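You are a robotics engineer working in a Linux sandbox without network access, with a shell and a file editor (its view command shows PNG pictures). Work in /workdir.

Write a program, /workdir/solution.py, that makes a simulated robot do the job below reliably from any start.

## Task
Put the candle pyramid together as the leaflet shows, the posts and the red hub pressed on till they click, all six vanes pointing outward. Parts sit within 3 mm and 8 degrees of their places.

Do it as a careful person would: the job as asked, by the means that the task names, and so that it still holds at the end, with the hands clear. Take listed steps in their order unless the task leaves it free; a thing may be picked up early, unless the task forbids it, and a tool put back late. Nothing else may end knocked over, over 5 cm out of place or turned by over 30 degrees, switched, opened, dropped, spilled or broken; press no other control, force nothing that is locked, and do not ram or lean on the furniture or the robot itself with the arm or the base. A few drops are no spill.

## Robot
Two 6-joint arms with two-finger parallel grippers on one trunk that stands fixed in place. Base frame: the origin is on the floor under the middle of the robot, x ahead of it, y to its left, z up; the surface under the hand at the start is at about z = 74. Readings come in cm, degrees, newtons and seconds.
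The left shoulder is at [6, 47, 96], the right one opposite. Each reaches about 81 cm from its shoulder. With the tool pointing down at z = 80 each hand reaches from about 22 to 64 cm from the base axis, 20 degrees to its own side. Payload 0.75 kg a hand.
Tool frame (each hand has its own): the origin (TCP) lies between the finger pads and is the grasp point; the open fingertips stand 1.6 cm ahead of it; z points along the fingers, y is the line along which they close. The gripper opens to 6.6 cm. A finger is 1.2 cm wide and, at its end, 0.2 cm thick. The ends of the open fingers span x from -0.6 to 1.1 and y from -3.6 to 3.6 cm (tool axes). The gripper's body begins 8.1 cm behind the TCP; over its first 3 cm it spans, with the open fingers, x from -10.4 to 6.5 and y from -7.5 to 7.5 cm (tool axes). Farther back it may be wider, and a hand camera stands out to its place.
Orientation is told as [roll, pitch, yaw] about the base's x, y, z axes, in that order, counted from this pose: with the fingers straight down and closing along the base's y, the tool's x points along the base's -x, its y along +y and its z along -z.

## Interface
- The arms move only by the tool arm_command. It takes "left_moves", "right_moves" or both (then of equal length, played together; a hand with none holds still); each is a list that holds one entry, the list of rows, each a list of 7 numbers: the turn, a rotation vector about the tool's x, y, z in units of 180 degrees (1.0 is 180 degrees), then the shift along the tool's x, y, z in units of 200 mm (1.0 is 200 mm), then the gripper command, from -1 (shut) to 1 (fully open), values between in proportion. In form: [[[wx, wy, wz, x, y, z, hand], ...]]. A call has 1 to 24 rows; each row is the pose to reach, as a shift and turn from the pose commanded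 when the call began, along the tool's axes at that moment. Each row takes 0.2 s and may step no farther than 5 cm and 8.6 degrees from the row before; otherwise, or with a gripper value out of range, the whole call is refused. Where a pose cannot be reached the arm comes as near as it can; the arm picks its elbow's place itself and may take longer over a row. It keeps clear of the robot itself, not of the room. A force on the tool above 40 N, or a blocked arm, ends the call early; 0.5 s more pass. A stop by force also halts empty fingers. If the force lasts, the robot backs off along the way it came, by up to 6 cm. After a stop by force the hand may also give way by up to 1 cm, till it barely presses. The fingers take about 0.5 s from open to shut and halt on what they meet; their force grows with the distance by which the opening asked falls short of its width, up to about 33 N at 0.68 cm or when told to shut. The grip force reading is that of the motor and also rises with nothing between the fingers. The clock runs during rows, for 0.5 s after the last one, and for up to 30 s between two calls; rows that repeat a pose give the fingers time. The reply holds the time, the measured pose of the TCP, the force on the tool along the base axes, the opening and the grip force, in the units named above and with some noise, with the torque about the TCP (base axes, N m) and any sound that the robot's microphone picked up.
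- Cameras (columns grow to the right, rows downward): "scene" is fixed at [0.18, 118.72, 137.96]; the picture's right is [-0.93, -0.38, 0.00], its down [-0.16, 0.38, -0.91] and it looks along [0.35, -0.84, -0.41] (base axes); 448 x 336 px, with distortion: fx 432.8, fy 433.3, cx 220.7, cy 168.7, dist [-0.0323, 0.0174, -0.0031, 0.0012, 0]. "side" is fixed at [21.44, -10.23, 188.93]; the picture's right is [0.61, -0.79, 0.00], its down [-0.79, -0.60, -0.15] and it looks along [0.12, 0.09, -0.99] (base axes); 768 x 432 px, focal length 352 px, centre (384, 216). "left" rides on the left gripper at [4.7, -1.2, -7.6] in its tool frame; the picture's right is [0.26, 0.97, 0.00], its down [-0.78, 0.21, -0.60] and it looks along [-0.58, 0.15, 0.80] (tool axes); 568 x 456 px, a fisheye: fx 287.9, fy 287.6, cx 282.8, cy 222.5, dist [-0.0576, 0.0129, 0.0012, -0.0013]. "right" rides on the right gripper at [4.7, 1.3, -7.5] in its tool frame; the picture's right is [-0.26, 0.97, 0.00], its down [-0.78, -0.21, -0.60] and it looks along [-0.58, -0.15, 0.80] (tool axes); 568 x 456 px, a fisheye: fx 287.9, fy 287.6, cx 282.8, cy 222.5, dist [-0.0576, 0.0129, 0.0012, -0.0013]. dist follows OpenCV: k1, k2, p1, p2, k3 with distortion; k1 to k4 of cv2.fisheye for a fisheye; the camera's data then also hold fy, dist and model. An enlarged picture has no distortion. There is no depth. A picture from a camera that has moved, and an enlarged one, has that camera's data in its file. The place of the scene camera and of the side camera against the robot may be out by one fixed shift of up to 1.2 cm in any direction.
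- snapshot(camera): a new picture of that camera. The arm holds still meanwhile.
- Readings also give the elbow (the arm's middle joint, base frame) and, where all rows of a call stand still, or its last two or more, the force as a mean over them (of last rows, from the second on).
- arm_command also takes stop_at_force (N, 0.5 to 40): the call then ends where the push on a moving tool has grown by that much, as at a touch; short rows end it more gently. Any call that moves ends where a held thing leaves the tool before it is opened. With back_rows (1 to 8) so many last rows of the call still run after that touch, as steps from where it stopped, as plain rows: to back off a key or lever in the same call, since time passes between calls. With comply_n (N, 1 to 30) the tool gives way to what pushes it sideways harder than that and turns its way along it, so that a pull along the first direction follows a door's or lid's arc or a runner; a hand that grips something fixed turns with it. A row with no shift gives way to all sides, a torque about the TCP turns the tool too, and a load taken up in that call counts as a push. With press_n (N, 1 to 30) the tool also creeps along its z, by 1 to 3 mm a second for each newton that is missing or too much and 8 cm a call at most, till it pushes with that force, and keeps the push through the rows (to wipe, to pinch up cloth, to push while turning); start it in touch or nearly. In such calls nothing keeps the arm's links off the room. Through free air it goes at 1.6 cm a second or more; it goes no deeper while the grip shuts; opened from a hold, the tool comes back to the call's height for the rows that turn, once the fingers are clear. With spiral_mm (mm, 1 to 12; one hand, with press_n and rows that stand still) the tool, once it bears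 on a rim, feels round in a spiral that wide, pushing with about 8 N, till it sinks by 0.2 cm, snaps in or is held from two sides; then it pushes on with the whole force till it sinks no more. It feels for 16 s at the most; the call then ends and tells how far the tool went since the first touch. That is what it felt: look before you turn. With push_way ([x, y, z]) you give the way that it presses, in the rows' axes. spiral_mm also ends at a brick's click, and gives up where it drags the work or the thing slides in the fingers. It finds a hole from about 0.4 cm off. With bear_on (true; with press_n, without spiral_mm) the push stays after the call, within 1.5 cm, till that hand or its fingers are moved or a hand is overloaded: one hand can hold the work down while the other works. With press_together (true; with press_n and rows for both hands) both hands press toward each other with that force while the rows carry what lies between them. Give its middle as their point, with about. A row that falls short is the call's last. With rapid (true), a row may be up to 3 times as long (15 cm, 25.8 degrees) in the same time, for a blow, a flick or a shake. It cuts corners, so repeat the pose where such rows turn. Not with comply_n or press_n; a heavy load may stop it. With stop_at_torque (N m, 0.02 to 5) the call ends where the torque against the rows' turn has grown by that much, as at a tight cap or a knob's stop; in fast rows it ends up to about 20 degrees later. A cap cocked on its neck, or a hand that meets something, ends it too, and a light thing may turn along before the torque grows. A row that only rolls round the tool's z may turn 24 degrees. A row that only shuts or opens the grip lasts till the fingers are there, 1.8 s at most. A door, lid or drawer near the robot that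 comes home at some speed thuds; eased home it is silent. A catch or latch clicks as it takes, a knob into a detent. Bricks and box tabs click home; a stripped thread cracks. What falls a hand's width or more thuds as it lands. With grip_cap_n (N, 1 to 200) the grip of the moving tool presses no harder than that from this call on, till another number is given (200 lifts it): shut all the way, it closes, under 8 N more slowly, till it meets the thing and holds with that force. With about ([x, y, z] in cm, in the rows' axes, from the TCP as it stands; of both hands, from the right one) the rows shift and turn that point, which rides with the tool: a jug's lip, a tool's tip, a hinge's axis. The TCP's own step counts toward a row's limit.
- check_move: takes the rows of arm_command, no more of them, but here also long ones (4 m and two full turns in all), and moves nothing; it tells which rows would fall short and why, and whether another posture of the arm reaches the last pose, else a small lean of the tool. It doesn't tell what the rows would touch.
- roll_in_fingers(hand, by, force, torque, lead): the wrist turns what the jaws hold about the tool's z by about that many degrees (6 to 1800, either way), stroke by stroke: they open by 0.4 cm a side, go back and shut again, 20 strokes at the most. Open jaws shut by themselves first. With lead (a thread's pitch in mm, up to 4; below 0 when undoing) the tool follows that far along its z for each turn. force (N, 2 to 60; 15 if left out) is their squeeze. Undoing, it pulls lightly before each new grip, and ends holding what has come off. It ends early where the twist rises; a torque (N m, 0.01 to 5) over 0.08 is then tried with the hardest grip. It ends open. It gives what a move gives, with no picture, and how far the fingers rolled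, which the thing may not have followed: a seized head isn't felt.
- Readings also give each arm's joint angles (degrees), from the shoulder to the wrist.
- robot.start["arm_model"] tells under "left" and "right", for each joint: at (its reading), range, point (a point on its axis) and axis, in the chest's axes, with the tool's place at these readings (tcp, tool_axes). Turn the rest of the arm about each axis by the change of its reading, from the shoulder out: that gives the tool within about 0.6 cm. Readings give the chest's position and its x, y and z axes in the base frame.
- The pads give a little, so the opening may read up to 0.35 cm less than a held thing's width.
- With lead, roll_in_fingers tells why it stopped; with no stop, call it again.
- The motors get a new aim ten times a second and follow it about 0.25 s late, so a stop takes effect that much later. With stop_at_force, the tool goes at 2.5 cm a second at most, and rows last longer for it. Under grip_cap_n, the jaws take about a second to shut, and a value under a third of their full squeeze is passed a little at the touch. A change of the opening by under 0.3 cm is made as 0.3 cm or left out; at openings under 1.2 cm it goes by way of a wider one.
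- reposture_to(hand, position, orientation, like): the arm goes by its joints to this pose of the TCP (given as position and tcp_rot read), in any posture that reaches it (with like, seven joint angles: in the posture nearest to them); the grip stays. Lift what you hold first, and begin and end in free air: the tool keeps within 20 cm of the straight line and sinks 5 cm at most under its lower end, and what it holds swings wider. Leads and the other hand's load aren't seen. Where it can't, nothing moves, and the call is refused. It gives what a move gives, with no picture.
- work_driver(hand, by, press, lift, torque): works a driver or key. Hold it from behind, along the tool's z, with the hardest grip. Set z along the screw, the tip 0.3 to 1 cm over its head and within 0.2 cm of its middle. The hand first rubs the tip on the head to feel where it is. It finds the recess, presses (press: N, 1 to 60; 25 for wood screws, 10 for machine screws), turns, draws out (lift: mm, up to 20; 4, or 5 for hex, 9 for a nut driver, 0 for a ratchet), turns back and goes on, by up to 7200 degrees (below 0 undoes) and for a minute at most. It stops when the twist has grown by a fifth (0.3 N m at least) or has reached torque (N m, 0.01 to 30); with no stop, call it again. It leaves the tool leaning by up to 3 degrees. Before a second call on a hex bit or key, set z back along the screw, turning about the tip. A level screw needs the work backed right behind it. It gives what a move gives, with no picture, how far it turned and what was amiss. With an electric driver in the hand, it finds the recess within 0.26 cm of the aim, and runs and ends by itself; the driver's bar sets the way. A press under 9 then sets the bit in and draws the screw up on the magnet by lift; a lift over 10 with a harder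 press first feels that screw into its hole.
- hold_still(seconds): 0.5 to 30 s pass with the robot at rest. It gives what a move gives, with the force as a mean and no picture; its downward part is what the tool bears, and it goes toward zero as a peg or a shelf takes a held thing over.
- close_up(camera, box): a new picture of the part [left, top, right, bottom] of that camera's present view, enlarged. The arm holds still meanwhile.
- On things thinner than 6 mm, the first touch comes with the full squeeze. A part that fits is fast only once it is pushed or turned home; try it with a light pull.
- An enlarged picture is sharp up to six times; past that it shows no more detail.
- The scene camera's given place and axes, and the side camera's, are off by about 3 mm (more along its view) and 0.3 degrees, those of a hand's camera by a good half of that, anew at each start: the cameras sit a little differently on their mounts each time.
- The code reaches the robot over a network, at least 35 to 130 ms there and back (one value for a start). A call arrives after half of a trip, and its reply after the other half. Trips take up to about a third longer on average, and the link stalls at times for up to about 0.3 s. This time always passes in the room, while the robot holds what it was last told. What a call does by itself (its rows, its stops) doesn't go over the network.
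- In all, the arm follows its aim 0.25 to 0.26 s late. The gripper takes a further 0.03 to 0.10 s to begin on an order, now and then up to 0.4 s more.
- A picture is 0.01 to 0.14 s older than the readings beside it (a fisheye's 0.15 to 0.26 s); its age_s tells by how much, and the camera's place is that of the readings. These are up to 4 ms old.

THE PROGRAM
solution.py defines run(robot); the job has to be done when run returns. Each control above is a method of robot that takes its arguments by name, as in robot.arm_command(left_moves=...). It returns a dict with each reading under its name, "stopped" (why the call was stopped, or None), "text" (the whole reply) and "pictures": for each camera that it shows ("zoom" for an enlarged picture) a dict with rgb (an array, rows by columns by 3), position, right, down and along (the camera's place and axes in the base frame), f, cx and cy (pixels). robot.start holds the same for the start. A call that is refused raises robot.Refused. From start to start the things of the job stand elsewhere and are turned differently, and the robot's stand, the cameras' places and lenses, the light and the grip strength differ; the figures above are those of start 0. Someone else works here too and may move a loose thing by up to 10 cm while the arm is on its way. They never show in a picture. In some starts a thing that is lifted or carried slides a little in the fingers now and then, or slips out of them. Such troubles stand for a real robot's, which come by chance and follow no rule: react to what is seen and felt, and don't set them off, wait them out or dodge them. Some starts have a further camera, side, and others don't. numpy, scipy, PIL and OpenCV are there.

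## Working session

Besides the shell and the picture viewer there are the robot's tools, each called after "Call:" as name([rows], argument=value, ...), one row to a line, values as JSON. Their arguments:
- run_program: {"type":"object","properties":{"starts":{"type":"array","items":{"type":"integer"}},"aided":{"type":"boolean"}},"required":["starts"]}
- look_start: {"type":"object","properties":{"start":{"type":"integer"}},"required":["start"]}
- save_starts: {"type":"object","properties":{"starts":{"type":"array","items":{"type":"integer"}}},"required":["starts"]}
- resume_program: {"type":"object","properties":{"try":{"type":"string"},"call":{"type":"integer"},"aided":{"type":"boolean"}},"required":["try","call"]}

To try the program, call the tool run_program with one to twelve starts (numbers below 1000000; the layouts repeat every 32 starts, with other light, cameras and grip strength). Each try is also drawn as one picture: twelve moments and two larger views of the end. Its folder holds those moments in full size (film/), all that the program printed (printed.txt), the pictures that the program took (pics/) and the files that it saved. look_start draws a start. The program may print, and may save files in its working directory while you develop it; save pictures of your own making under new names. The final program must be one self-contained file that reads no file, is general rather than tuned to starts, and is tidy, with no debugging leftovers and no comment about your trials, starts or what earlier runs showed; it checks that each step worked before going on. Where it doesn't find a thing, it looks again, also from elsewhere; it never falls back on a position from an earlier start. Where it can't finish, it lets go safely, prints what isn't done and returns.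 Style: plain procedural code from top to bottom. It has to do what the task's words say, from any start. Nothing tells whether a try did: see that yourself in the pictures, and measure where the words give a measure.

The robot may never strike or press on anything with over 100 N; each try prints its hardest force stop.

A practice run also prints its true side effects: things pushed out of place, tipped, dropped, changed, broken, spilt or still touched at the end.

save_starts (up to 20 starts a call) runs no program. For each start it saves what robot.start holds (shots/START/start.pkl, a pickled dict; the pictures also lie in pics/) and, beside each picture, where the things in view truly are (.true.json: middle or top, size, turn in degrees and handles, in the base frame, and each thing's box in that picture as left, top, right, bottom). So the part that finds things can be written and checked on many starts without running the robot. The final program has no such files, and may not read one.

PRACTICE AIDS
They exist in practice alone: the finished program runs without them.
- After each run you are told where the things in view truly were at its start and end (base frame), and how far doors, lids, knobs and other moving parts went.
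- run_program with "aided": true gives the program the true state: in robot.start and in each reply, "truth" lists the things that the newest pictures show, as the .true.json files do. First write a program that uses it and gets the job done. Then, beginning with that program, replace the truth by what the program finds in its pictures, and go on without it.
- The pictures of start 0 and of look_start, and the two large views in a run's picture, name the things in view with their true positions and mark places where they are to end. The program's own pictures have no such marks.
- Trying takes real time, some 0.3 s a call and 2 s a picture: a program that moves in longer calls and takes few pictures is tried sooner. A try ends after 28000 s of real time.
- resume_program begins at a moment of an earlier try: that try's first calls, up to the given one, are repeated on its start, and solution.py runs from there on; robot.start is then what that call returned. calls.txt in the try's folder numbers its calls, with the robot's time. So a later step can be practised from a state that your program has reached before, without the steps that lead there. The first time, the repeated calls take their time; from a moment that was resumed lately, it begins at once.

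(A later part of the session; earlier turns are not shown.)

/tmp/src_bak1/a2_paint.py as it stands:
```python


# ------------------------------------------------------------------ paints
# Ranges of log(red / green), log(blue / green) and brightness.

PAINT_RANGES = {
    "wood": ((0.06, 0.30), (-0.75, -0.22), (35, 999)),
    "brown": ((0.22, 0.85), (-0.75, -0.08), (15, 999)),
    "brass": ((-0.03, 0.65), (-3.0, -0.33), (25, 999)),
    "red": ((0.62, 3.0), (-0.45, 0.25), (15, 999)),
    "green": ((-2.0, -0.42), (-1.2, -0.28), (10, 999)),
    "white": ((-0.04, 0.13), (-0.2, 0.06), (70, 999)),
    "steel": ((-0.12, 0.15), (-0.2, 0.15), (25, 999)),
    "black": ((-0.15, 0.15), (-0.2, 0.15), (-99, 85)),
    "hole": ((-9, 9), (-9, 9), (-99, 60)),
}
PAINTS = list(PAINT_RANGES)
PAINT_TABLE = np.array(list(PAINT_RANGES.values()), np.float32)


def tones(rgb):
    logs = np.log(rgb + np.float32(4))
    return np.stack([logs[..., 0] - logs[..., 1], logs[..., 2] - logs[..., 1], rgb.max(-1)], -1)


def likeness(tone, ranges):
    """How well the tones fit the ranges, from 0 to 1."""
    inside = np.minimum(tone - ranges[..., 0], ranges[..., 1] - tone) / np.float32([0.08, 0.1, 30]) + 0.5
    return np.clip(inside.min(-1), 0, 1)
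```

```bash
cd /workdir && cat src/a_geom.py src/a2_paint.py src/b_shape.py
```

```text
"""Puts the candle pyramid together in the order of its leaflet.

Lengths are in cm, angles in degrees, poses are 4 x 4 matrices.
"""
from functools import lru_cache

import cv2
import numpy as np
from scipy.linalg import block_diag
from scipy.sparse.csgraph import dijkstra
from scipy.spatial import ConvexHull, cKDTree
from scipy.spatial.transform import Rotation


class Record:
    """A bundle of named values."""

    def __init__(self, **values):
        self.__dict__.update(values)


# ---------------------------------------------------------------- geometry

EX, EY, EZ = np.eye(3)
ORIGIN = np.zeros(3)
inv = np.linalg.inv
norm = np.linalg.norm


def unit(v):
    v = np.asarray(v, float)
    return v / np.maximum(norm(v, axis=-1, keepdims=True), 1e-12)


def turn(vector):
    """Rotation matrix of a rotation vector."""
    return cv2.Rodrigues(np.radians(np.asarray(vector, float)))[0]


def turn_of(R):
    return Rotation.from_matrix(R[:3, :3]).as_rotvec(degrees=True)


def frame(p=ORIGIN, R=np.eye(3)):
    T = np.eye(4)
    T[:3, :3], T[:3, 3] = R, p
    return T


def spin(vector):
    return frame(R=turn(vector))


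def apply(T, points):
    return np.asarray(points, float) @ T[:3, :3].T + T[:3, 3]


def shifted(T, shift):
    return frame(T[:3, 3] + shift, T[:3, :3])


def nudged(T, twist, pivot):
    """T turned by twist[:3] about the pivot and shifted by twist[3:]."""
    R = turn(twist[:3])
    return frame(R @ (T[:3, 3] - pivot) + pivot + twist[3:], R @ T[:3, :3])


def between(A, B, share):
    R = turn(share * turn_of(B[:3, :3] @ A[:3, :3].T)) @ A[:3, :3]
    return frame(A[:3, 3] + share * (B[:3, 3] - A[:3, 3]), R)


def angle(a, b):
    return np.degrees(np.arccos(np.clip(unit(a) @ unit(b), -1, 1)))


def align(a, b):
    """The smallest turn that takes direction a to direction b."""
    axis = np.cross(a, b)
    if norm(axis) < 1e-9:
        axis = np.cross(a, EX if abs(unit(a)[0]) < 0.9 else EY)
    return turn(unit(axis) * angle(a, b))


def polar(radius, bearing, z=0.0):
    return np.array([radius * np.cos(np.radians(bearing)), radius * np.sin(np.radians(bearing)), z])


def bearing_of(v):
    return np.degrees(np.arctan2(v[1], v[0]))


def wrap(a, period=360.0):
    return (a + period / 2) % period - period / 2


# -------------------------------------------------------------- kinematics

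DOWN = np.diag([-1.0, 1.0, -1.0])
WRIST_TO_TOOL = np.array([[0.0, 0.0, 1.0], [0.0, 1.0, 0.0], [-1.0, 0.0, 0.0]])
UPPER_ARM, ELBOW_OFFSET, FOREARM, HAND_LENGTH = 30.0, 5.955, 30.0, 20.0
JOINT_LOW = np.array([-175.0, -104.0, 2.0, -175.0, -105.0, -175.0])
JOINT_HIGH = np.array([175.0, 70.0, 178.0, 175.0, 126.0, 175.0])


def tool_turn(tilt, heading, roll=0.0):
    """Tool axes with the fingers leaning from straight down toward the heading."""
    return turn(heading * EZ) @ turn(-tilt * EY) @ DOWN @ turn(roll * EZ)


def links(shoulder, q):
    """Elbow, wrist, tool pose and joint axes; q counts as on the right arm."""
    R1 = turn(q[0] * EZ)
    R2 = R1 @ turn(q[1] * EY)
    R3 = R2 @ turn((q[2] - 90) * EY)
    R4 = R3 @ turn(q[3] * EX)
    R5 = R4 @ turn(q[4] * EY)
    R6 = R5 @ turn(q[5] * EX) @ WRIST_TO_TOOL
    elbow = shoulder + R2 @ [ELBOW_OFFSET, 0.0, UPPER_ARM]
    wrist = elbow + FOREARM * R3[:, 0]
    axes = np.array([EZ, R1[:, 1], R1[:, 1], R3[:, 0], R4[:, 1], R5[:, 0]])
    return elbow, wrist, frame(wrist + HAND_LENGTH * R6[:, 2], R6), axes


def postures(shoulder, T):
    """The joint angles, elbow up, that reach the poses T with either bend of the wrist; else nan."""
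    w = T[..., :3, 3] - HAND_LENGTH * T[..., :3, 2] - shoulder
    upper, reach = np.hypot(UPPER_ARM, ELBOW_OFFSET), norm(w, axis=-1)
    reach = np.where((reach > 12) & (reach < upper + FOREARM - 0.01), reach, np.nan)
    swing, rise = np.arctan2(w[..., 1], w[..., 0]), np.arcsin(w[..., 2] / reach)
    lift = np.pi / 2 - rise - np.arctan2(ELBOW_OFFSET, UPPER_ARM)
    lift -= np.arccos((upper ** 2 + reach ** 2 - FOREARM ** 2) / (2 * upper * reach))
    dip = np.arccos((FOREARM ** 2 + reach ** 2 - upper ** 2) / (2 * FOREARM * reach)) - rise
    along = np.stack([np.cos(dip) * np.cos(swing), np.cos(dip) * np.sin(swing), -np.sin(dip)], -1)
    across = np.stack([-np.sin(swing), np.cos(swing), 0 * swing], -1)
    M = np.stack([along, across, np.cross(along, across)], -2) @ T[..., :3, :3] @ WRIST_TO_TOOL.T
    q = np.degrees(np.stack([swing, lift, dip + np.pi / 2 - lift, np.arctan2(M[..., 1, 0], -M[..., 2, 0]),
                             np.arccos(np.clip(M[..., 0, 0], -1, 1)), np.arctan2(M[..., 0, 1], M[..., 0, 2])], -1))
    both = np.stack([q, wrap(q * [1, 1, 1, 1, -1, 1] + [0, 0, 0, 180, 0, 180])], -2)
    return np.where(np.all((both > JOINT_LOW) & (both < JOINT_HIGH), -1, keepdims=True), both, np.nan)


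def easiest_postures(shoulder, T):
    """For each pose the posture that is farthest from stretch, limits and a straight wrist, and its strain."""
    q = postures(shoulder, T)
    room, bend = np.minimum(q - JOINT_LOW, JOINT_HIGH - q).min(-1), abs(q[..., 4])
    strain = (np.maximum(60 - q[..., 2], 0) / 22) ** 2 + (np.maximum(30 - bend, 0) / 13) ** 2
    strain += (np.maximum(20 - room, 0) / 10) ** 2 + (q[..., 3] / 120) ** 2 + (q[..., 5] / 220) ** 2
    strain = np.where((q[..., 2] > 21) & (bend > 11) & (room > 6), strain, np.inf)
    return np.where(strain[..., :1] <= strain[..., 1:], q[..., 0, :], q[..., 1, :]), strain.min(-1)


# ------------------------------------------------------------------ paints
# Ranges of hue, saturation and brightness.

PAINT_RANGES = {
    "wood": ((33, 60), (0.17, 0.62), (45, 999)),
    "rack": ((25, 35), (0.2, 0.58), (45, 999)),
    "brown": ((13, 28), (0.27, 0.85), (20, 999)),
    "red": ((-20, 13), (0.3, 9), (20, 999)),
    "green": ((85, 150), (0.28, 9), (15, 999)),
    "white": ((-99, 80), (-9, 0.19), (90, 999)),
    "brass": ((25, 64), (0.33, 9), (35, 999)),
    "steel": ((-999, 999), (-9, 0.22), (25, 999)),
    "hole": ((-999, 999), (-9, 9), (-99, 60)),
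    "mat": ((75, 150), (0.05, 0.22), (80, 220)),
}
PAINTS = list(PAINT_RANGES)
PAINT_TABLE = np.array(list(PAINT_RANGES.values()), np.float32)
MAT_COLOUR = np.array([0.902, 1.0, 0.884])


def tones(rgb):
    """Hue, saturation and brightness; a touch of warmth gives white and grey a steady hue."""
    tone = cv2.cvtColor(rgb + np.float32([4, 2, 0]), cv2.COLOR_RGB2HSV)
    tone[..., 0] = wrap(tone[..., 0] - 90) + 90
    return tone


def likeness(tone, ranges):
    """How well the tones fit the ranges, from 0 to 1."""
    inside = np.minimum(tone - ranges[..., 0], ranges[..., 1] - tone) / np.float32([5, 0.08, 30]) + 0.5
    return np.clip(np.minimum(np.minimum(inside[..., 0], inside[..., 1]), inside[..., 2]), 0, 1)


# ------------------------------------------------------------------ shapes
# A shape holds sample points on its edges, on the flanks of its turned pieces (whose outline
# depends on the eye), and convex pieces that hide what lies behind them.

SPACING = 0.22
SIDES = 12


def piece(corners):
    """The planes of a convex piece, filled up to a fixed number."""
    planes = np.unique(ConvexHull(corners).equations.round(4), axis=0)
    return np.vstack([planes, np.tile(planes[0], (SIDES + 4 - len(planes), 1))])


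def edge_rows(points, tangents, first, second, paint, sharp):
    """Rows of point, tangent, the normals of both faces, paint and whether it shows as a crease."""
    columns = [np.broadcast_to(a, points.shape) for a in (points, tangents, first, second)]
    return np.hstack(columns + [np.tile([PAINTS.index(paint), sharp], (len(points), 1))])


def circle(radius, z, first, second, paint, sharp, spacing=SPACING):
    """A circular edge; the normals are given by their radial and axial parts."""
    count = int(np.clip(6.3 * round(radius, 1) / spacing, 16, 150))
    a = (np.arange(count) + 0.5) * 2 * np.pi / count
    out = np.stack([np.cos(a), np.sin(a), 0 * a], 1)
    normals = [out * n[0] + EZ * n[1] for n in (first, second)]
    return edge_rows(out * radius + EZ * z, np.cross(EZ, out), *normals, paint, sharp)


def shape(edges=(), flanks=(), pieces=(), corners=()):
    return Record(edges=np.vstack([np.zeros((0, 14)), *edges]), flanks=np.vstack([np.zeros((0, 9)), *flanks]),
                  pieces=np.array(pieces).reshape(-1, SIDES + 4, 4), corners=list(corners))


def turned(profile, paint, creases=()):
    """A body turned about z; the profile lists (radius, z) from the bottom up."""
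    profile = np.array(profile, float)
    steps = np.diff(profile, axis=0)
    normals = unit(np.stack([steps[:, 1], -steps[:, 0]], 1))
    edges, flanks, corners = [], [], []
    for k, (radius, z) in enumerate(profile):
        if 0 < k < len(steps) and radius > 0.03 and np.linalg.det(steps[k - 1:k + 1]) > 0:
            edges.append(circle(radius, z, normals[k - 1], normals[k], paint, k in creases))
    for (r0, z0), (r1, z1) in zip(profile, profile[1:]):
        if z1 - z0 > 0.01:
            count = max(1, round(np.hypot(r1 - r0, z1 - z0) / SPACING))
            for s in (np.arange(count) + 0.5) / count:
                flanks.append([0, 0, z0 + s * (z1 - z0), 0, 0, 1, r0 + s * (r1 - r0), (r1 - r0) / (z1 - z0),
                               PAINTS.index(paint)])
            corners.append(np.array([polar(max(r, 0.02), a, z) for r, z in ((r0, z0), (r1, z1))
                                     for a in np.arange(SIDES) * 360 / SIDES]))
    return shape(edges, flanks, [piece(c) for c in corners], corners)


def line(a, b, first, second, paint, sharp, inset=0.0):
    count = max(1, round(norm(b - a) / SPACING * 1.5))
    s = inset + (np.arange(count) + 0.5) / count * (norm(b - a) - 2 * inset)
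    return edge_rows(a + s[:, None] * unit(b - a), unit(b - a), first, second, paint, sharp)


def block(corners, paint, inset=0.0):
    """The convex body of the corners."""
    corners = np.array(corners, float)
    hull, edges = ConvexHull(corners), []
    for k, (face, neighbours) in enumerate(zip(hull.simplices, hull.neighbors)):
        for other in neighbours[neighbours > k]:
            if angle(hull.equations[k, :3], hull.equations[other, :3]) > 3:
                a, b = corners[np.intersect1d(face, hull.simplices[other])]
                edges.append(line(a, b, hull.equations[k, :3], hull.equations[other, :3], paint, False, inset))
    return shape(edges, [], [piece(corners * 0.97 + corners.mean(0) * 0.03)], [corners])


def slab(rim, z0, z1, paint, inset=0.0):
    return block([(x, y, z) for z in (z0, z1) for x, y in rim], paint, inset)


def oblong(dx, dy):
    return [(dx / 2, -dy / 2), (dx / 2, dy / 2), (-dx / 2, dy / 2), (-dx / 2, -dy / 2)]


def round_hole(radius, z):
    return shape([circle(radius, z + 0.01, (0, 1), (1, 0), "hole", 2, 0.1)])


def square_hole(width, z):
    rim = np.array([[x, y, z + 0.01] for x, y in oblong(width, width)])
    return shape([line(rim[k - 1], rim[k], EZ, unit(np.cross(rim[k] - rim[k - 1], EZ)), "hole", 2, 0.06)
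                  for k in range(4)])


def placed(S, T):
    R = T[:3, :3]
    edges, flanks = S.edges.copy(), S.flanks.copy()
    edges[:, :12] = (edges[:, :12].reshape(-1, 3) @ R.T).reshape(-1, 12)
    flanks[:, :6] = (flanks[:, :6].reshape(-1, 3) @ R.T).reshape(-1, 6)
    edges[:, :3] += T[:3, 3]
    flanks[:, :3] += T[:3, 3]
    return Record(edges=edges, flanks=flanks, pieces=S.pieces @ inv(T), corners=[apply(T, c) for c in S.corners])


def joined(*shapes):
    return shape([s.edges for s in shapes], [s.flanks for s in shapes], np.concatenate([s.pieces for s in shapes]),
                 [c for s in shapes for c in s.corners])


def around(S, radius, count, first=0.0):
    return joined(*[placed(S, spin((first + 360 * k / count) * EZ) @ frame(radius * EX)) for k in range(count)])


def hidden(points, eye, pieces):
    """Which points have a piece between them and the eye."""
    if not len(pieces) or not len(points):
        return np.zeros(len(points), bool)
    planes = pieces.astype(np.float32)
    at_eye = planes[..., :3] @ eye.astype(np.float32) + planes[..., 3]
    rays = (points - eye).astype(np.float32)
    slope = (rays @ planes[..., :3].reshape(-1, 3).T).reshape(len(points), *at_eye.shape)
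    slope[slope == 0] = 1e-9
    t = -at_eye / slope
    enter = np.where(slope < 0, t, 0).max(2)
    leave = np.where(slope > 0, t, 1).min(2)
    return (enter < np.minimum(leave, 1 - 0.03 / norm(rays, axis=1, keepdims=True))).any(1)


def outline(S, eye):
    """The edges that may show from the eye: points, tangents, outward ways, paints, kinds.

    Kind 0 has the paint on its inner side alone, 1 is a crease, 2 the rim of a hole."""
    P, D, A, B = (S.edges[:, k:k + 3] for k in (0, 3, 6, 9))
    sight = unit(eye - P)
    a, b = (A * sight).sum(1), (B * sight).sum(1)
    rim = S.edges[:, 13] == 2
    border = (a * b < 0) & ~rim
    crease = (np.minimum(a, b) > 0.25) & (S.edges[:, 13] == 1)
    show = border | crease | (rim & (a > 0.15))
    rows = [np.hstack([P, D, np.where(rim[:, None], B, A + B), S.edges[:, 12:13],
                       (crease + 2 * rim)[:, None]])[show]]
    C, Z, radius, slope = S.flanks[:, :3], S.flanks[:, 3:6], S.flanks[:, 6:7], S.flanks[:, 7:8]
    height = ((eye - C) * Z).sum(1, keepdims=True)
    across = eye - C - height * Z
    cos = (radius + slope * height) / np.maximum(norm(across, axis=1, keepdims=True), 1e-6)
    for sign in (1, -1):
        out = cos * unit(across) + sign * np.sqrt(np.maximum(1 - cos ** 2, 0)) * np.cross(Z, unit(across))
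        rows.append(np.hstack([C + radius * out, unit(Z + slope * out), out - slope * Z, S.flanks[:, 8:],
                               0 * cos])[abs(cos[:, 0]) < 0.98])
    return np.vstack(rows)
```

```bash
cd /workdir && cat src/c_fit.py src/d_parts.py
```

```text
# ------------------------------------------------------- fitting to pictures

def view_of(picture, pose):
    rgb = picture["rgb"].astype(np.float32)
    return Record(pose=pose, f=picture["f"], centre=np.array([picture["cx"], picture["cy"]]),
                  size=np.array(rgb.shape[1::-1]), rgb=cv2.GaussianBlur(rgb, (0, 0), 0.8),
                  blind=np.zeros(rgb.shape[:2], np.uint8), maps={})


def project(view, points):
    local = (points - view.pose[:3, 3]) @ view.pose[:3, :3]
    return view.f * local[..., :2] / np.maximum(local[..., 2:], 0.5) + view.centre


def rays(view, pixels):
    flat = (np.asarray(pixels, float) - view.centre) / view.f
    return unit(np.concatenate([flat, np.ones(flat.shape[:-1] + (1,))], -1) @ view.pose[:3, :3].T)


def on_level(view, pixels, z):
    way = rays(view, pixels)
    return view.pose[:3, 3] + way * (z - view.pose[2, 3]) / np.minimum(way[..., 2:], -0.05)


def in_sight(view, pixels, margin=4):
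    inside = np.all((pixels > margin) & (pixels < view.size - 1 - margin), -1)
    spots = np.clip(pixels, 0, view.size - 1).astype(int)
    return inside & (view.blind[spots[..., 1], spots[..., 0]] == 0)


def paint_map(view, paint):
    """The likeness to a paint at half size."""
    if "tones" not in view.maps:
        view.maps["tones"] = tones(cv2.resize(view.rgb, None, fx=0.5, fy=0.5, interpolation=cv2.INTER_AREA))
    if paint not in view.maps:
        view.maps[paint] = likeness(view.maps["tones"], PAINT_TABLE[PAINTS.index(paint)])
    return view.maps[paint]


def seen_edges(view, S, T, others=(), most=700):
    """The edge samples of a shape that show in a view, in the shape's frame and in pixels."""
    eye = apply(inv(T), view.pose[:3, 3])
    rows = outline(S, eye)
    index = np.arange(len(rows))
    index = index[in_sight(view, project(view, apply(T, rows[:, :3])))]
    index = index[np.linspace(0, len(index) - 1, min(most, len(index))).astype(int)]
    index = index[~hidden(rows[index, :3] + 0.02 * rows[index, 6:9], eye, S.pieces)]
    if len(others):
        index = index[~hidden(apply(T, rows[index, :3]), view.pose[:3, 3], others)]
    rows = rows[index]
    pixels = project(view, apply(T, rows[:, :3]))
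    along, out = (project(view, apply(T, rows[:, :3] + 0.01 * rows[:, k:k + 3])) - pixels for k in (3, 6))
    normals = unit(along[:, ::-1] * [1, -1])
    normals *= np.where((normals * out).sum(1, keepdims=True) < 0, -1, 1)
    return Record(points=rows[:, :3], pixels=pixels, normals=normals, paints=rows[:, 9].astype(int),
                  kinds=rows[:, 10].astype(int), index=index)


def match_edges(view, E, reach):
    """For each sample the offset along its normal of the likeliest edge, and its strength."""
    offsets = np.arange(-reach - 4, reach + 5, dtype=np.float32)
    spots = E.pixels[:, None] + offsets[:, None] * E.normals[:, None]
    along = E.normals[:, None, ::-1] * [1, -1]
    colour = sum(cv2.remap(view.rgb, (spots + k * along).astype(np.float32), None, cv2.INTER_LINEAR,
                           borderMode=cv2.BORDER_REPLICATE) for k in (-1.5, 0, 1.5)) / 3
    level = np.sqrt(colour + 8)
    step = norm(level[:, 2:] - level[:, :-2], axis=2)
    like = likeness(tones(colour), PAINT_TABLE[E.paints][:, None])
    inner, outer = like[:, 1:-7], like[:, 7:-1]
    rises = level[:, 6:-2].sum(2) > level[:, 2:-6].sum(2)
    kinds = E.kinds[:, None]
    fitting = np.where(kinds == 0, (0.1 + 0.9 * inner) * (1 - 0.6 * outer),
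                       np.where(kinds == 1, 0.1 + 0.6 * np.minimum(inner, outer), rises * (0.4 + 0.6 * inner)))
    before, here, after = step[:, 2:-4], step[:, 3:-3], step[:, 4:-2]
    strength = fitting * here ** 2 / (here ** 2 + 0.3) * (here >= before) * (here > after)
    strength *= in_sight(view, spots[:, 4:-4], 2)
    best = np.argmax(strength * np.exp(-0.7 * (offsets[4:-4] / reach) ** 2), 1)
    pick = np.arange(len(best)), best
    bend = np.minimum(before[pick] - 2 * here[pick] + after[pick], -1e-6)
    return offsets[4:-4][best] + np.clip(0.5 * (before[pick] - after[pick]) / bend, -0.5, 0.5), strength[pick]


def slide(view, S, T, reach, others=()):
    """T shifted across the line of sight, by up to reach, to where the paints fit best."""
    E = seen_edges(view, S, T, others)
    keep = E.kinds != 1
    if keep.sum() < 10:
        return T
    middle = apply(T, E.points.mean(0))
    depth = (middle - view.pose[:3, 3]) @ view.pose[:3, 2]
    span = int(min(reach * view.f / depth / 2, 140)) + 1
    total = np.zeros((2 * span + 1, 2 * span + 1), np.float32)
    for paint in np.unique(E.paints[keep]):
        chosen = keep & (E.paints == paint)
        image = cv2.GaussianBlur(paint_map(view, PAINTS[paint]), (0, 0), 1.2)
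        image = cv2.copyMakeBorder(image, *[span + 4] * 4, cv2.BORDER_REPLICATE)
        for sign in (-1, 1):
            for u, v in (E.pixels[chosen] / 2 + 2 * sign * E.normals[chosen] + 4.25).astype(int):
                total -= sign * image[v:v + 2 * span + 1, u:u + 2 * span + 1]
    grid = np.arange(-span, span + 1) / span
    total *= 1 - 0.12 * (grid ** 2 + grid[:, None] ** 2)
    v, u = np.unravel_index(total.argmax(), total.shape)
    old = project(view, middle)
    R = align(rays(view, old), rays(view, old + 2 * np.array([u - span, v - span])))
    return shifted(T, R @ (middle - view.pose[:3, 3]) + view.pose[:3, 3] - middle)


def pixel_jacobian(view, points, normals, pivot):
    """How far the points move along their normals for a twist (degrees, cm) about the pivot."""
    local = (points - view.pose[:3, 3]) @ view.pose[:3, :3]
    across = np.hstack([normals, -(normals * local[:, :2]).sum(1, keepdims=True) / local[:, 2:]])
    way = view.f / local[:, 2:] * across @ view.pose[:3, :3].T
    return np.hstack([np.radians(np.cross(points - pivot, way)), way])


def guess(S, T, slack, pivot=ORIGIN, others=(), axes=np.eye(3)):
    """A shape whose pose may differ from T by about slack.

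    That is three turns about the pivot, a point of the shape, and three shifts, along the given axes."""
    weights = np.kron(np.eye(2), axes.T) / np.array(slack, float)[:, None]
    return Record(shape=S, pose=T, expected=T, prior=weights.T @ weights, pivot=pivot, others=others,
                  agree=np.zeros(0), score=0.0, count=0, info=np.zeros((6, 6)))


def fit(views, guesses, reaches=(18, 12, 8, 5, 3, 2), view_slack=(1e-3,) * 6, most=700):
    """Fits the guesses to the views, of which all but the first may be off by view_slack. Returns the first guess."""
    middle = apply(guesses[0].pose, guesses[0].pivot)
    cameras = [guess(None, view.pose, view_slack, apply(inv(view.pose), middle)) for view in views[1:]]
    unknowns = guesses + cameras
    for reach in reaches:
        matches = []
        for k, g in enumerate(guesses):
            for n, view in enumerate(views):
                E = seen_edges(view, g.shape, g.pose, g.others, most)
                if len(E.points) >= 6:
                    E.owner, E.view, E.grain = k, n, max(1, view.f / norm(apply(g.pose, g.pivot) - view.pose[:3, 3]) / 36)
                    offset, E.strength = match_edges(view, E, round(reach * E.grain))
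                    E.goal = E.pixels + offset[:, None] * E.normals
                    matches.append(E)
        for width in (0.8 * reach, 0.5 * reach, max(0.3 * reach, 0.8)):
            centres = [apply(u.pose, u.pivot) for u in unknowns]
            info, pull = np.zeros((6 * len(unknowns),) * 2), np.zeros(6 * len(unknowns))
            for E in matches:
                view, points = views[E.view], apply(guesses[E.owner].pose, E.points)
                E.miss = ((E.goal - project(view, points)) * E.normals).sum(1) / E.grain
                J = np.zeros((len(points), len(unknowns), 6))
                J[:, E.owner] = pixel_jacobian(view, points, E.normals, centres[E.owner])
                if E.view:
                    J[:, len(guesses) + E.view - 1] = -pixel_jacobian(view, points, E.normals, centres[len(guesses) + E.view - 1])
                J = J.reshape(len(points), -1) / E.grain
                weight = E.strength / (1 + (E.miss / width) ** 2) ** 2 / (4 * width ** 2)
                info += J.T @ (J * weight[:, None])
                pull += J.T @ (weight * E.miss)
            pull += np.concatenate([u.prior @ np.r_[turn_of(u.expected @ inv(u.pose)), apply(u.expected, u.pivot) - centre]
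                                    for u, centre in zip(unknowns, centres)])
            twists = np.linalg.solve(info + block_diag(*[u.prior for u in unknowns]), pull).reshape(-1, 6)
            for u, twist, centre in zip(unknowns, twists, centres):
                u.pose = nudged(u.pose, twist, centre)
            for view, camera in zip(views[1:], cameras):
                view.pose = camera.pose
    for k, g in enumerate(guesses):
        g.agree = np.concatenate([[]] + [np.minimum(1.6 * E.strength, 1) * np.exp(-(E.miss / 2) ** 2)
                                         for E in matches if E.owner == k])
        g.count, g.info = len(g.agree), info[6 * k:6 * k + 6, 6 * k:6 * k + 6]
        g.score = g.agree.sum() / (g.count + 5)
    return guesses[0]


# ------------------------------------------------------------------- the kit
# Each part's origin lies on the face with which it sits on the part below; z points up.

TABLE_HEIGHT, BASE_TOP = 74.0, 2.4
POST_HEIGHT, DISC_TOP, SHAFT_RING, HUB_TOP = 13.45, 1.6, 17.2, 1.4
PITCH = spin(31.5 * EX)


def pin(length):
    return [(0, -length), (0.15, -length), (0.3, 0.25 - length), (0.3, 0)]


def base_shape():
    cup = joined(turned([(1.65, 0), (1.65, 0.21), (1.065, 0.21), (1.065, 1.5), (0.7, 1.5)], "brass", (3,)),
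                 round_hole(0.7, 1.5))
    disc = turned([(0, -1.82), (10.86, -1.82), (10.98, -1.7), (10.98, -0.12), (10.86, 0), (0, 0)], "brown")
    return joined(disc, around(round_hole(0.358, 0), 7.2, 3), around(cup, 8.8, 3, 60),
                  turned([(1.2, 0), (1.2, 0.4), (0, 0.4)], "brass"), round_hole(0.342, 0.4))


def turntable_shape():
    ring, top = SHAFT_RING, 18.3
    return joined(turned(pin(1.4) + [(1.38, 0), (1.38, 0.4)], "brass"),
                  turned([(1.38, 0.4), (4.9, 0.4), (5, 0.5), (5, 1.5), (4.9, DISC_TOP), (0, DISC_TOP)], "white"),
                  around(round_hole(0.33, DISC_TOP), 3.3, 3),
                  turned([(0.79, DISC_TOP), (0.79, 4.55), (0.245, 4.55)], "wood", (1,)),
                  turned([(0.245, 4.55), (0.245, ring - 0.2)], "steel"),
                  turned([(0.245, ring - 0.2), (0.38, ring - 0.2), (0.38, ring), (0.245, ring)], "brass"),
                  turned([(0.245, ring), (0.245, top - 0.25), (0.13, top), (0, top)], "steel"))


def tree_shape():
    return joined(turned(pin(1.0) + [(0.75, 0), (0.75, 0.8)], "wood"),
                  turned([(0.75, 0.8), (1.34, 0.8), (1.34, 1.1), (0.93, 2.45), (1.14, 2.45), (1.14, 2.7), (0.7, 4.0),
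                          (0.85, 4.0), (0.85, 4.2), (0.1, 5.8), (0, 5.8)], "green"))


def post_shape():
    half = pin(1.34) + [(0.9, 0), (0.9, 1.85), (0.59, 2.5), (0.78, 3.63)]
    bands = [circle(0.92, z + 0.115 * side, (1, 0), (0, side), "red", 2) for z in (0.965, POST_HEIGHT - 0.965) for side in (-1, 1)]
    return joined(turned(half + [(r, POST_HEIGHT - z) for r, z in half[::-1]], "wood", (4, 11)), shape(bands))


def crown_shape():
    rim = [(0, -1.33), (7.87, -1.11), (8.38, -0.6), (8.38, 0.6), (7.87, 1.11), (0, 1.33)]
    limb = joined(slab(rim, 0, 1.0, "brown"), placed(round_hole(0.34, 1.0), frame(7.2 * EX)))
    return joined(around(limb, 0, 3), turned([(1.25, 1.0), (1.25, 2.6), (0, 2.6)], "brown", (1,)), round_hole(0.52, 2.6))


def hub_shape():
    return joined(turned([(0, 0), (4.18, 0), (4.3, 0.12), (4.3, 1.28), (4.18, HUB_TOP), (0, HUB_TOP)], "red", (3,)),
                  around(square_hole(0.71, HUB_TOP), 3.2, 6),
                  turned([(1.09, HUB_TOP), (1.09, 2.98), (0.35, 3.55), (0.65, 3.95), (0.08, 4.52), (0, 4.52)], "brass"))


def vane_shape():
    half = [(1.2, 0.69), (7.64, 2.12), (8.16, 1.9), (8.38, 1.39)]
    blade = slab([(x, -y) for x, y in half] + half[::-1], -0.1, 0.1, "wood")
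    stem = placed(turned([(0.32, 0.57), (0.32, 1.83), (0, 1.83)], "wood"), spin(90 * EY))
    return joined(slab(oblong(0.66, 0.66), -1.2, 0, "wood", 0.05), slab(oblong(1.13, 1.13), 0, 1.96, "wood", 0.12),
                  placed(joined(blade, stem), frame(1.18 * EZ) @ PITCH))


def candle_shape():
    return turned([(0, 0), (0.58, 0), (0.675, 0.1), (0.675, 5.9), (0.15, 6.6), (0, 6.6)], "red")


def leaflet_shape():
    """The leaning board with its stand; the origin is the middle of its lower edge."""
    stand = block([(x, y, z) for y in (-12, 12) for x, z in ((2, 0), (LEAF[0], LEAF[1] - 2), (28, 0))], "white")
    board = block([(x + dx, y, z) for y in (-21, 21) for x, z in ((0, 0.3), LEAF) for dx in (0, 0.3)], "white")
    return shape([board.edges], [], np.concatenate([board.pieces, stand.pieces]), board.corners + stand.corners)


LEAF = (14.6, 26.0)
SHAPES = {"base": base_shape(), "turntable": turntable_shape(), "tree": tree_shape(), "post": post_shape(),
          "crown": crown_shape(), "hub": hub_shape(), "vane": vane_shape(), "candle": candle_shape(),
          "leaflet": leaflet_shape(), "wide rack": slab(oblong(16.4, 3), 0, 1.7, "rack"),
          "long rack": slab(oblong(18.9, 2.2), 0, 1.8, "rack")}
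MIDDLES = {"base": ORIGIN, "turntable": 3 * EZ, "tree": 2.4 * EZ, "post": 6.7 * EZ, "crown": EZ, "hub": EZ,
           "vane": np.array([3.0, 0, 1.1]), "candle": 3.2 * EZ, "leaflet": 2 * EX + 3 * EZ, "wide rack": EZ, "long rack": EZ}


def ring(radius, z, count, first=0.0):
    return [spin((first + 360 * k / count) * EZ) @ frame([radius, 0, z]) for k in range(count)]


# In the leaflet's order: what each part sits on, its seats there, and how deep it goes in.
STEPS = {
    "turntable": Record(parent="base", seats=ring(0, 0.4, 1), depth=1.4),
    "tree": Record(parent="turntable", seats=ring(3.3, DISC_TOP, 3), depth=1.0),
    "post": Record(parent="base", seats=ring(7.2, 0, 3), depth=1.33),
    "crown": Record(parent="base", seats=ring(0, POST_HEIGHT, 1), depth=1.35),
    "hub": Record(parent="turntable", seats=ring(0, SHAFT_RING, 1), depth=1.1),
    "vane": Record(parent="hub", seats=ring(3.2, HUB_TOP, 6), depth=1.2),
    "candle": Record(parent="base", seats=ring(8.8, 0.21, 3, 60), depth=1.29),
}


def first_of(world, kind):
    return next((part for part in world.parts if part.kind == kind), None)


def is_loose(part):
    return part.kind != "base" and not part.parent and not part.holder


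def riders(world, carrier):
    """All parts that sit on the carrier, directly or not."""
    return [rider for part in world.parts if part.parent is carrier for rider in [part] + riders(world, part)]


def free_seats(world, kind):
    taken = [part.seat[:3, 3] for part in world.parts if part.kind == kind and part.parent]
    return [seat for seat in STEPS[kind].seats if all(norm(seat[:3, 3] - spot) > 1 for spot in taken)]
```

```bash
cd /workdir && cat src/e_move.py src/f_calib.py src/g_room.py
```

```text
# ------------------------------------------------------------- moving an arm

FULL_OPENING = 6.6
SAG = np.array([0.0, 0.14, 0.16, 0.3, 0.3, 0.0])
BAND = np.array([0.33, 0.7, 0.55, 0.22, 0.2, 0.33])
CREEP = np.array([0.1, 0.05, 0.18, 0.35, 0.3, 0.2])
COMPLIANCE = np.array([1.33, 0.216, 0.252, 5.5, 1.54, 5.5])
PLAY = np.array([0.0, 0.0, 0.0, 3.0, 4.0, 3.0])
SCATTER = np.array([0.06, 0.1, 0.15, 0.12, 0.14, 0.14])


def new_arm(robot, side):
    arm = Record(robot=robot, side=side, shoulder=np.array(robot.start["arm_model"][side]["point"][1])
                 + robot.start["chest position"], lens=robot.start["pictures"][side], offsets=np.zeros(6),
                 signs=np.array([-1, 1, 1, -1, 1, -1]) if side == "left" else np.ones(6),
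                 habits=[], aim=None, reply=None, clicks=0, span=FULL_OPENING, load=None)
    take_reading(arm, robot.start)
    arm.given_mount = inv(arm.read) @ camera_pose(arm.lens)
    arm.mount = arm.given_mount
    arm.rest = easiest_postures(arm.shoulder, frame([28, 1.05 * arm.shoulder[1], 107], DOWN))[0]
    return arm


def camera_pose(picture):
    u, _, v = np.linalg.svd(np.stack([picture["right"], picture["down"], picture["along"]], 1))
    return frame(picture["position"], u @ v)


def corrected(arm, T, q, offsets):
    """Where the tool truly is when it reads T at the joint angles q."""
    return links(arm.shoulder, q + offsets)[2] @ inv(links(arm.shoulder, q)[2]) @ T


def take_reading(arm, reply):
    side = arm.side
    R = Rotation.from_euler("xyz", reply[side + "_tcp_rot"], degrees=True).as_matrix() @ DOWN
    arm.read = frame(reply[side + "_position"], R)
    arm.joints = np.delete(reply[side + "_joint angles"], 2) * arm.signs
    arm.pose = corrected(arm, arm.read, arm.joints, arm.offsets)
    arm.q = nearest_posture(arm, arm.pose, arm.joints + arm.offsets)
    if arm.q is None or abs(arm.q - arm.joints - arm.offsets).max() > 1:
        arm.q = arm.joints + arm.offsets
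    arm.opening, arm.force = reply[side + "_opening"], np.array(reply[side + "_force"])
    if reply is not arm.reply:
        heard = " ".join(line for line in reply.get("text", "").splitlines() if line.startswith("heard"))
        arm.clicks += heard.count("snap") - heard.count("pop")
    arm.reply = reply


def nearest_posture(arm, T, like):
    reaching = [q for q in postures(arm.shoulder, T) if np.isfinite(q[0])]
    return min(reaching, key=lambda q: abs(q - like).max(), default=None)


def torques(arm, q, point, force):
    """The joint torques (N m) of a force at a point of the hand."""
    return np.degrees(force @ jacobian(arm, q, point)[:3]) / 100


def sag(arm, q):
    """How far the arm's weight turns each joint past its command."""
    elbow, wrist, T, _ = links(arm.shoulder, q)
    weight = torques(arm, q, apply(T, [-1, 0, -12]), -9 * EZ)
    weight[:3] += torques(arm, q, (elbow + wrist) / 2, -7 * EZ)[:3]
    weight[:2] += torques(arm, q, (arm.shoulder + elbow) / 2, -8 * EZ)[:2]
    return SAG * weight


def settled(q, target, band):
    """Where joints with friction come to rest."""
    q = np.clip(q, target - band, target + band)
    return q + CREEP * (target - q)


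def frictions(arm, q, count=30):
    """Likely values of each joint's further sag and dead band near a posture, from the latest moves."""
    draws = np.random.default_rng(0).normal(size=(2, 1500, 1))
    extra, band = 0.35 * draws[0] * np.ones(6), BAND * np.exp(0.25 * draws[1])
    doubt = np.zeros_like(extra)
    for age, (before, target, after) in enumerate(arm.habits[:-15:-1]):
        spread_ = SCATTER ** 2 * (1 + 0.35 * age) + (0.012 * norm(after - q)) ** 2
        doubt += 2.5 * np.log1p((settled(before, target + extra, band) - after) ** 2 / spread_ / 4)
    shares = np.cumsum(np.exp(doubt.min(0) - doubt), 0)
    picks = np.stack([np.searchsorted(s, (np.arange(count) + 0.5) / count * s[-1]) for s in shares.T], 1)
    return np.take_along_axis(extra, picks, 0), np.take_along_axis(band, picks, 0)


def note_habit(arm, before):
    arm.habits.append((before, arm.aim + arm.offsets + sag(arm, arm.q), arm.q))


def grip_value(span):
    return float(np.clip(2 * span / FULL_OPENING - 1, -1, 1))


def anchor(arm, q=None):
    """Gives the arm a command in absolute terms, so that the commanded pose is known."""
    q = arm.q if q is None else q
    arm.aim = q - arm.offsets - sag(arm, q)
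    T = links(arm.shoulder, arm.aim)[2]
    angles = Rotation.from_matrix(T[:3, :3] @ DOWN).as_euler("xyz", degrees=True)
    reply = arm.robot.reposture_to(hand=arm.side, position=T[:3, 3].tolist(), orientation=angles.tolist(),
                                   like=np.insert(arm.aim * arm.signs, 2, 0.0).tolist())
    take_reading(arm, reply)
    if reply["stopped"]:
        arm.aim = None


def send(arm, aims, span=None, **options):
    """Plays commanded joint angles, one row each. Returns why it stopped, or None."""
    arm.span = arm.span if span is None else span
    while aims:
        back, rows = inv(links(arm.shoulder, arm.aim)[2]), []
        for aim in aims[:24]:
            step = back @ links(arm.shoulder, aim)[2]
            row = np.r_[turn_of(step) / 180, step[:3, 3] / 20]
            if rows and norm(row[:3] - rows[-1][:3]) * 180 > 8.5:
                break
            rows.append([*row.tolist(), grip_value(arm.span)])
        reply = arm.robot.arm_command(**{arm.side + "_moves": [rows]}, **options)
        take_reading(arm, reply)
        arm.aim, aims = aims[len(rows) - 1], aims[len(rows):]
        if reply["stopped"]:
            arm.aim = None
            return reply["stopped"]
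    return None


def spread(arm, aims, pace):
    """The commands with rows put in between, so that no row goes farther than the pace."""
    rows, last = [], arm.aim
    for aim in aims:
        shares = np.linspace(0, 1, int(abs(aim - last).max() / 3) + 2)
        poses = [links(arm.shoulder, last + share * (aim - last))[2] for share in shares]
        lengths = np.cumsum([0] + [max(norm(B[:3, 3] - A[:3, 3]) / pace, norm(turn_of(inv(A) @ B)) / 7.6,
                                       abs(aim - last).max() * shares[1] / 10, 1e-9)
                                   for A, B in zip(poses, poses[1:])])
        marks = np.linspace(0, lengths[-1], int(lengths[-1]) + 2)[1:]
        rows += [last + share * (aim - last) for share in np.interp(marks, lengths, shares)]
        last = aim
    return rows


def follow(arm, path, pace=3.5, rest=2, span=None, free=True, **options):
    """Moves through true joint angles, allowing for sag and friction."""
    if arm.aim is None:
        anchor(arm)
    extra, band = (values.mean(0) for values in frictions(arm, path[-1]))
    drag, aims = band * (1 - CREEP), []
    pull = np.clip((arm.aim + arm.offsets + sag(arm, arm.q) + extra - arm.q) / drag, -1, 1)
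    before = arm.q
    for last, q in zip([arm.q, *path], path):
        before = np.where((q - last) * pull < 0, last, before)
        pull = np.where(abs(q - last) > 0.04, np.sign(q - last), pull)
        aims.append(q - arm.offsets - sag(arm, q) - extra + pull * drag)
    rows = spread(arm, aims, pace)
    stop = send(arm, rows + rows[-1:] * rest, span, **options)
    if stop or abs(arm.q - path[-1]).max() > 6:
        arm.aim = None
        return stop or "fell short"
    if free and rest:
        note_habit(arm, before)
    return None


def jacobian(arm, q, point):
    """The shift of a point of the hand and the hand's turn for a degree of each joint."""
    elbow, wrist, _, axes = links(arm.shoulder, q)
    levers = point - np.array([arm.shoulder, arm.shoulder, elbow, wrist, wrist, wrist])
    return np.vstack([np.radians(np.cross(axes, levers)).T, axes.T])


def steer(arm, point, shift, free=True, weights=(1, 1, 0.4)):
    """Shifts a point of the hand by a few millimetres, with the command that friction likeliest turns into that."""
    if arm.aim is None:
        anchor(arm)
    extra, band = frictions(arm, arm.q)
    commanded, before = links(arm.shoulder, arm.aim)[2], arm.q
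    rates, effect = inv(jacobian(arm, arm.aim, commanded[:3, 3]))[:, :3], jacobian(arm, before, point)[:3]
    target, step = arm.aim + arm.offsets + sag(arm, before) + extra, np.array(shift, float)
    for width in (0.6, 0.25, 0.1, 0.04):
        steps = step + np.vstack([ORIGIN, np.random.default_rng(1).normal(0, width, (250, 3))])
        miss = (settled(before, target + (steps @ rates.T)[:, None], band) - before) @ effect.T - shift
        step = steps[np.argmin(((miss * weights) ** 2).sum(2).mean(1) + 0.004 * (steps ** 2).sum(1))]
    aim = nearest_posture(arm, shifted(commanded, step), arm.aim)
    stop = "out of reach" if aim is None else send(arm, [aim] * 3)
    if free and not stop:
        note_habit(arm, before)
    return stop


def push_down(arm, start, point, force, aside=ORIGIN):
    """Pushes down at a point of the hand that rested at the posture start, with a command shifted aside."""
    if arm.aim is None:
        anchor(arm)
    extra, band = (values.mean(0) for values in frictions(arm, start))
    load = torques(arm, start, point, -force * EZ)
    given = np.clip((arm.q - start) * np.sign(load), 0, PLAY)
    aim = start - arm.offsets - sag(arm, start) - extra + COMPLIANCE * load + (band + given) * np.tanh(load / 0.3)
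    aim[:3] += np.linalg.solve(jacobian(arm, start, point)[:3, :3], aside)
    return send(arm, spread(arm, [aim], 0.5) + [aim] * 2)


def straight_path(arm, start, T, step=1.5):
    """Joint angles along the straight way from the posture start to T, or None."""
    A = links(arm.shoulder, start)[2]
    count = int(max(norm(T[:3, 3] - A[:3, 3]) / step, norm(turn_of(inv(A) @ T)) / (3 * step))) + 1
    path = [start]
    for k in range(count):
        q = nearest_posture(arm, between(A, T, (k + 1) / count), path[-1])
        if q is None or abs(q - path[-1]).max() > 40:
            return None
        path.append(q)
    return path[1:]


def set_fingers(arm, span, rows=3, **options):
    if arm.aim is None:
        anchor(arm)
    return send(arm, [arm.aim] * rows, span, **options)


# --------------------------------------------------------------- taking pictures

def fisheye_pixels(lens, local):
    off = np.hypot(local[:, 0], local[:, 1])
    theta = np.arctan2(off, local[:, 2])
    bent = theta * (1 + sum(k * theta ** (2 * n + 2) for n, k in enumerate(lens["dist"])))
    return local[:, :2] * (bent / np.maximum(off, 1e-9))[:, None] * [lens["f"], lens["fy"]] + [lens["cx"], lens["cy"]]


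def look(arm, points=None, margin=18):
    """An enlarged picture from the hand's camera that takes in the points."""
    size = np.array(arm.lens["rgb"].shape[1::-1])
    middle, half = np.array([size[0] / 2, 160]), 150
    if points is not None:
        pixels = fisheye_pixels(arm.lens, apply(inv(arm.pose @ arm.mount), np.atleast_2d(points)))
        low, high = (np.clip(p, [70, 0], size - [70, 60]) for p in (pixels.min(0) - margin, pixels.max(0) + margin))
        middle, half = (low + high) / 2, np.clip((high - low).max() / 2, 40, 165)
    middle = np.clip(middle, half, size - half)
    box = np.r_[middle - half, middle + half].round().astype(int)
    picture = arm.robot.close_up(camera=arm.side, box=box.tolist())["pictures"]["zoom"]
    view = view_of(picture, np.eye(4))
    view.arm, view.joints, view.opening = arm, arm.joints, arm.opening
    view.read = camera_pose(picture) @ inv(arm.given_mount)
    locate(view)
    return view


def locate(view):
    view.tool = corrected(view.arm, view.read, view.joints, view.arm.offsets)
    view.pose = view.tool @ view.arm.mount


# ---------------------------------------------------------------- calibration

def calibrate(world):
    """Finds the joints' offsets, the cameras' seats and the base's place from all sightings of the base."""
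    arms = list(world.arms.values())

    def unpack(x):
        mounts = [nudged(a.given_mount, x[12 * k + 6:12 * k + 12], a.given_mount[:3, 3]) for k, a in enumerate(arms)]
        return [x[0:6], x[12:18]], mounts, frame(x[24:27], turn(x[27] * EZ))

    def misses(x, sightings):
        offsets, mounts, base = unpack(x)
        rows = []
        for s in sightings:
            k = arms.index(s.arm)
            T = links(s.arm.shoulder, s.joints + offsets[k])[2] @ s.tail @ mounts[k] @ s.base
            rows.append(s.weight @ np.r_[turn_of(base @ inv(T)), base[:3, 3] - T[:3, 3]])
        return np.array(rows)

    spread_of = np.r_[np.tile([1.5, 0.4, 0.5, 3, 3, 4, 0.2, 0.2, 0.2, 0.15, 0.15, 0.15], 2), 50, 50, 0.3, 100]
    usual = np.r_[np.zeros(24), world.base[:2, 3], TABLE_HEIGHT + BASE_TOP, bearing_of(world.base[:3, 0])]
    x = np.r_[world.tuning, world.base[:3, 3], usual[27]]
    for _ in range(3):
        miss = misses(x, world.sightings)
        J = np.stack([(misses(x + 0.01 * e, world.sightings) - miss) / 0.01 for e in np.eye(28)], -1)
        trust = 1 / (1 + (miss ** 2).sum(1) / max(30, 4 * np.median((miss ** 2).sum(1))))
        H = np.einsum("s,sik,sil->kl", trust, J, J) + np.diag(spread_of ** -2.0)
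        x = x - np.linalg.solve(H, np.einsum("s,sik,si->k", trust, J, miss) + (x - usual) / spread_of ** 2)
    world.tuning = x[:24]
    offsets, mounts, world.base = unpack(x)
    world.table = world.base[2, 3] - BASE_TOP
    for arm, offset, mount in zip(arms, offsets, mounts):
        arm.offsets, arm.mount = offset, mount
        take_reading(arm, arm.reply)
    return np.sqrt((misses(x, world.sightings) ** 2).mean(1))


def note_base(world, view, found):
    """Keeps a fit of the base for the calibration."""
    scatter = inv(found.info / 4 + 1e-6 * np.eye(6)) + np.diag([0.06, 0.06, 0.06, 0.02, 0.02, 0.02]) ** 2
    tail = inv(links(view.arm.shoulder, view.joints)[2]) @ view.read
    world.sightings.append(Record(arm=view.arm, joints=view.joints, tail=tail, base=inv(view.pose) @ found.pose,
                                  weight=np.linalg.cholesky(inv(scatter)).T))


# --------------------------------------------------------- keeping clear of things

FAR = 2.5


def box_corners(xs, ys, zs):
    return np.array([(x, y, z) for x in xs for y in ys for z in zs], float)


def cloud_of(bodies, spacing):
    """Points on the faces of convex bodies."""
    points = []
    for corners in bodies:
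        for a, b, c in corners[ConvexHull(corners).simplices]:
            count = int(1.5 * max(norm(b - a), norm(c - b), norm(a - c)) / spacing) + 1
            u, v = np.mgrid[:count + 1, :count + 1].reshape(2, -1) / count
            points.append((a + u[:, None] * (b - a) + v[:, None] * (c - a))[u + v < 1.001])
    points = np.vstack(points)
    return points[np.unique((points / spacing).round(), axis=0, return_index=True)[1]].astype(np.float32)


def solid(bodies, spacing):
    corners = np.vstack(bodies)
    return Record(planes=np.array([piece(c) for c in bodies], np.float32), corners=corners, low=corners.min(0),
                  high=corners.max(0), bodies=bodies, cloud=cloud_of(bodies, spacing))


def finger_corners(span):
    cuts = ((1.6, -0.5, 0.85, 0, 0.2), (-4.3, -2.7, 2.8, 0.3, 3.1), (-7, -2.7, 2.8, 0.3, 3.1))
    finger = np.vstack([box_corners((x0, x1), (span / 2 + y0, span / 2 + y1), [z]) for z, x0, x1, y0, y1 in cuts])
    return [finger, finger * [1, -1, 1]]


@lru_cache(None)
def hand_solid(span):
    """The fingers as they are, and the rest of the hand with some room around it."""
    camera_box = np.vstack([box_corners([x], (-3, 3), zs) for x, zs in ((-11.2, (-9.1, -13.2)), (-6, (-10.8, -14.2)),
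                                                                        (-3, (-10.8, -13.5)))])
    return solid(finger_corners(span) + [box_corners((-2.7, 2.7), (-7.9, 7.9), (-6.7, -10.6)),
                                         box_corners((2, 6.9), (-3.1, 3.1), (-6.6, -10.3)), camera_box,
                                         box_corners((-4.3, 3.6), (-3.4, 3.4), (-8.5, -24))], 1.0)


SOLIDS = {kind: solid(S.corners, {"base": 0.6, "leaflet": 1.3}.get(kind, 0.35 if kind in STEPS else 0.5))
          for kind, S in SHAPES.items()}
STAND = cloud_of([box_corners((14, 18), (-58, 58), (74, 84))], 1.2)


def gap(body, T, cloud):
    """The distance from a solid at the pose T to the nearest point of the cloud, up to FAR."""
    local = (cloud - T[:3, 3].astype(np.float32)) @ T[:3, :3].astype(np.float32)
    local = local[((local > body.low - FAR) & (local < body.high + FAR)).all(1)]
    if not len(local):
        return FAR
    planes = body.planes.transpose(1, 0, 2)
    return min(FAR, (planes[..., :3] @ local.T + planes[..., 3:]).max(0).min())


def pose_of(part):
    if part.holder:
        return part.holder.pose @ part.grip
    return pose_of(part.parent) @ part.seat if part.parent else part.pose


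def arm_cloud(arm, q, span):
    elbow, wrist, T, _ = links(arm.shoulder, q)
    middles = np.vstack([np.linspace(arm.shoulder, elbow, 9), np.linspace(elbow, wrist, 9)])
    return np.vstack([apply(T, hand_solid(round(span, 1)).cloud)] + [middles + 4 * way for way in (*np.eye(3), *-np.eye(3))])


def room_of(world, without=(), more=()):
    """What a hand has to keep clear of."""
    clouds = [apply(pose_of(part), SOLIDS[part.kind].cloud) for part in world.parts if part not in without]
    return Record(cloud=np.vstack([STAND, world.fixtures, *clouds, *more]).astype(np.float32), table=world.table)


def room_for(world, arm):
    other = other_arm(world, arm)
    return room_of(world, [arm.load], [arm_cloud(other, other.q, other.opening)])


def other_arm(world, arm):
    return world.arms["left" if arm.side == "right" else "right"]


def body_gap(room, body, T):
    return min(gap(body, T, room.cloud), (body.corners @ T[2, :3]).min() + T[2, 3] - room.table)


def arm_gap(room, arm, q, span, load=None):
    """How far the forearm, the hand and what it holds stay from everything else."""
    elbow, wrist, T, _ = links(arm.shoulder, q)
    least = body_gap(room, hand_solid(round(span, 1)), T)
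    if load and least > 0:
        least = min(least, body_gap(room, SOLIDS[load.kind], T @ load.grip))
    if least > 0:
        way, off = unit(elbow - wrist).astype(np.float32), room.cloud - wrist.astype(np.float32)
        along = off @ way
        near = np.einsum("ij,ij->i", off, off) - along ** 2 + (along - np.clip(along, 0, FOREARM)) ** 2
        least = min(least, np.sqrt(max(near.min(), 0)) - 4.5)
    return least


def travel(arm, q0, q1):
    """About how far any point of the hand goes between two postures."""
    return norm((q1 - q0) * [1.0, 1.0, 0.8, 0.35, 0.38, 0.25])


def route(world, arm, goal, span, margin):
    """Postures that lead clear of everything to the goal, or None."""
    room = room_for(world, arm)
    ends = [arm.q, goal]
    end_gaps = [arm_gap(room, arm, q, span, arm.load) for q in ends]

    def free(q):
        wanted = min([margin] + [g - 0.15 + margin ** 2 / 20 * travel(arm, q, end) for g, end in zip(end_gaps, ends)])
        return arm_gap(room, arm, q, span, arm.load) >= wanted

    def passable(q0, q1):
        shares = np.linspace(0, 1, int(travel(arm, q0, q1) / 1.5) + 3)[1:-1]
        return all(free(q0 + share * (q1 - q0)) for share in world.chance.permutation(shares))

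    nodes, lengths = list(ends), {}
    for batch in range(4):
        for end in ends:
            T = links(arm.shoulder, end)[2]
            for up, back in ((4, 0), (9, 0), (16, 3), (24, 6), (0, 5), (3, 10), (10, 12)):
                shift = up * EZ - back * T[:3, 2] + world.chance.normal(0, 2 * batch, 3)
                q = nearest_posture(arm, shifted(T, shift) @ spin(world.chance.normal(0, 8 * batch, 3)), end)
                if q is not None and free(q):
                    nodes.append(q)
        while True:
            table = [[lengths.get((min(i, k), max(i, k)), travel(arm, a, b) + 6) for k, b in enumerate(nodes)]
                     for i, a in enumerate(nodes)]
            total, before = dijkstra(table, indices=0, return_predecessors=True)
            if not np.isfinite(total[1]):
                break
            chain = [1]
            while chain[0]:
                chain.insert(0, before[chain[0]])
            legs = [leg for leg in map(tuple, np.sort([chain[:-1], chain[1:]], 0).T) if leg not in lengths]
            for i, k in legs:
                lengths[i, k] = table[i][k] if passable(nodes[i], nodes[k]) else np.inf
                if np.isinf(lengths[i, k]):
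                    break
            else:
                return [nodes[k] for k in chain[1:]]
    return None
```

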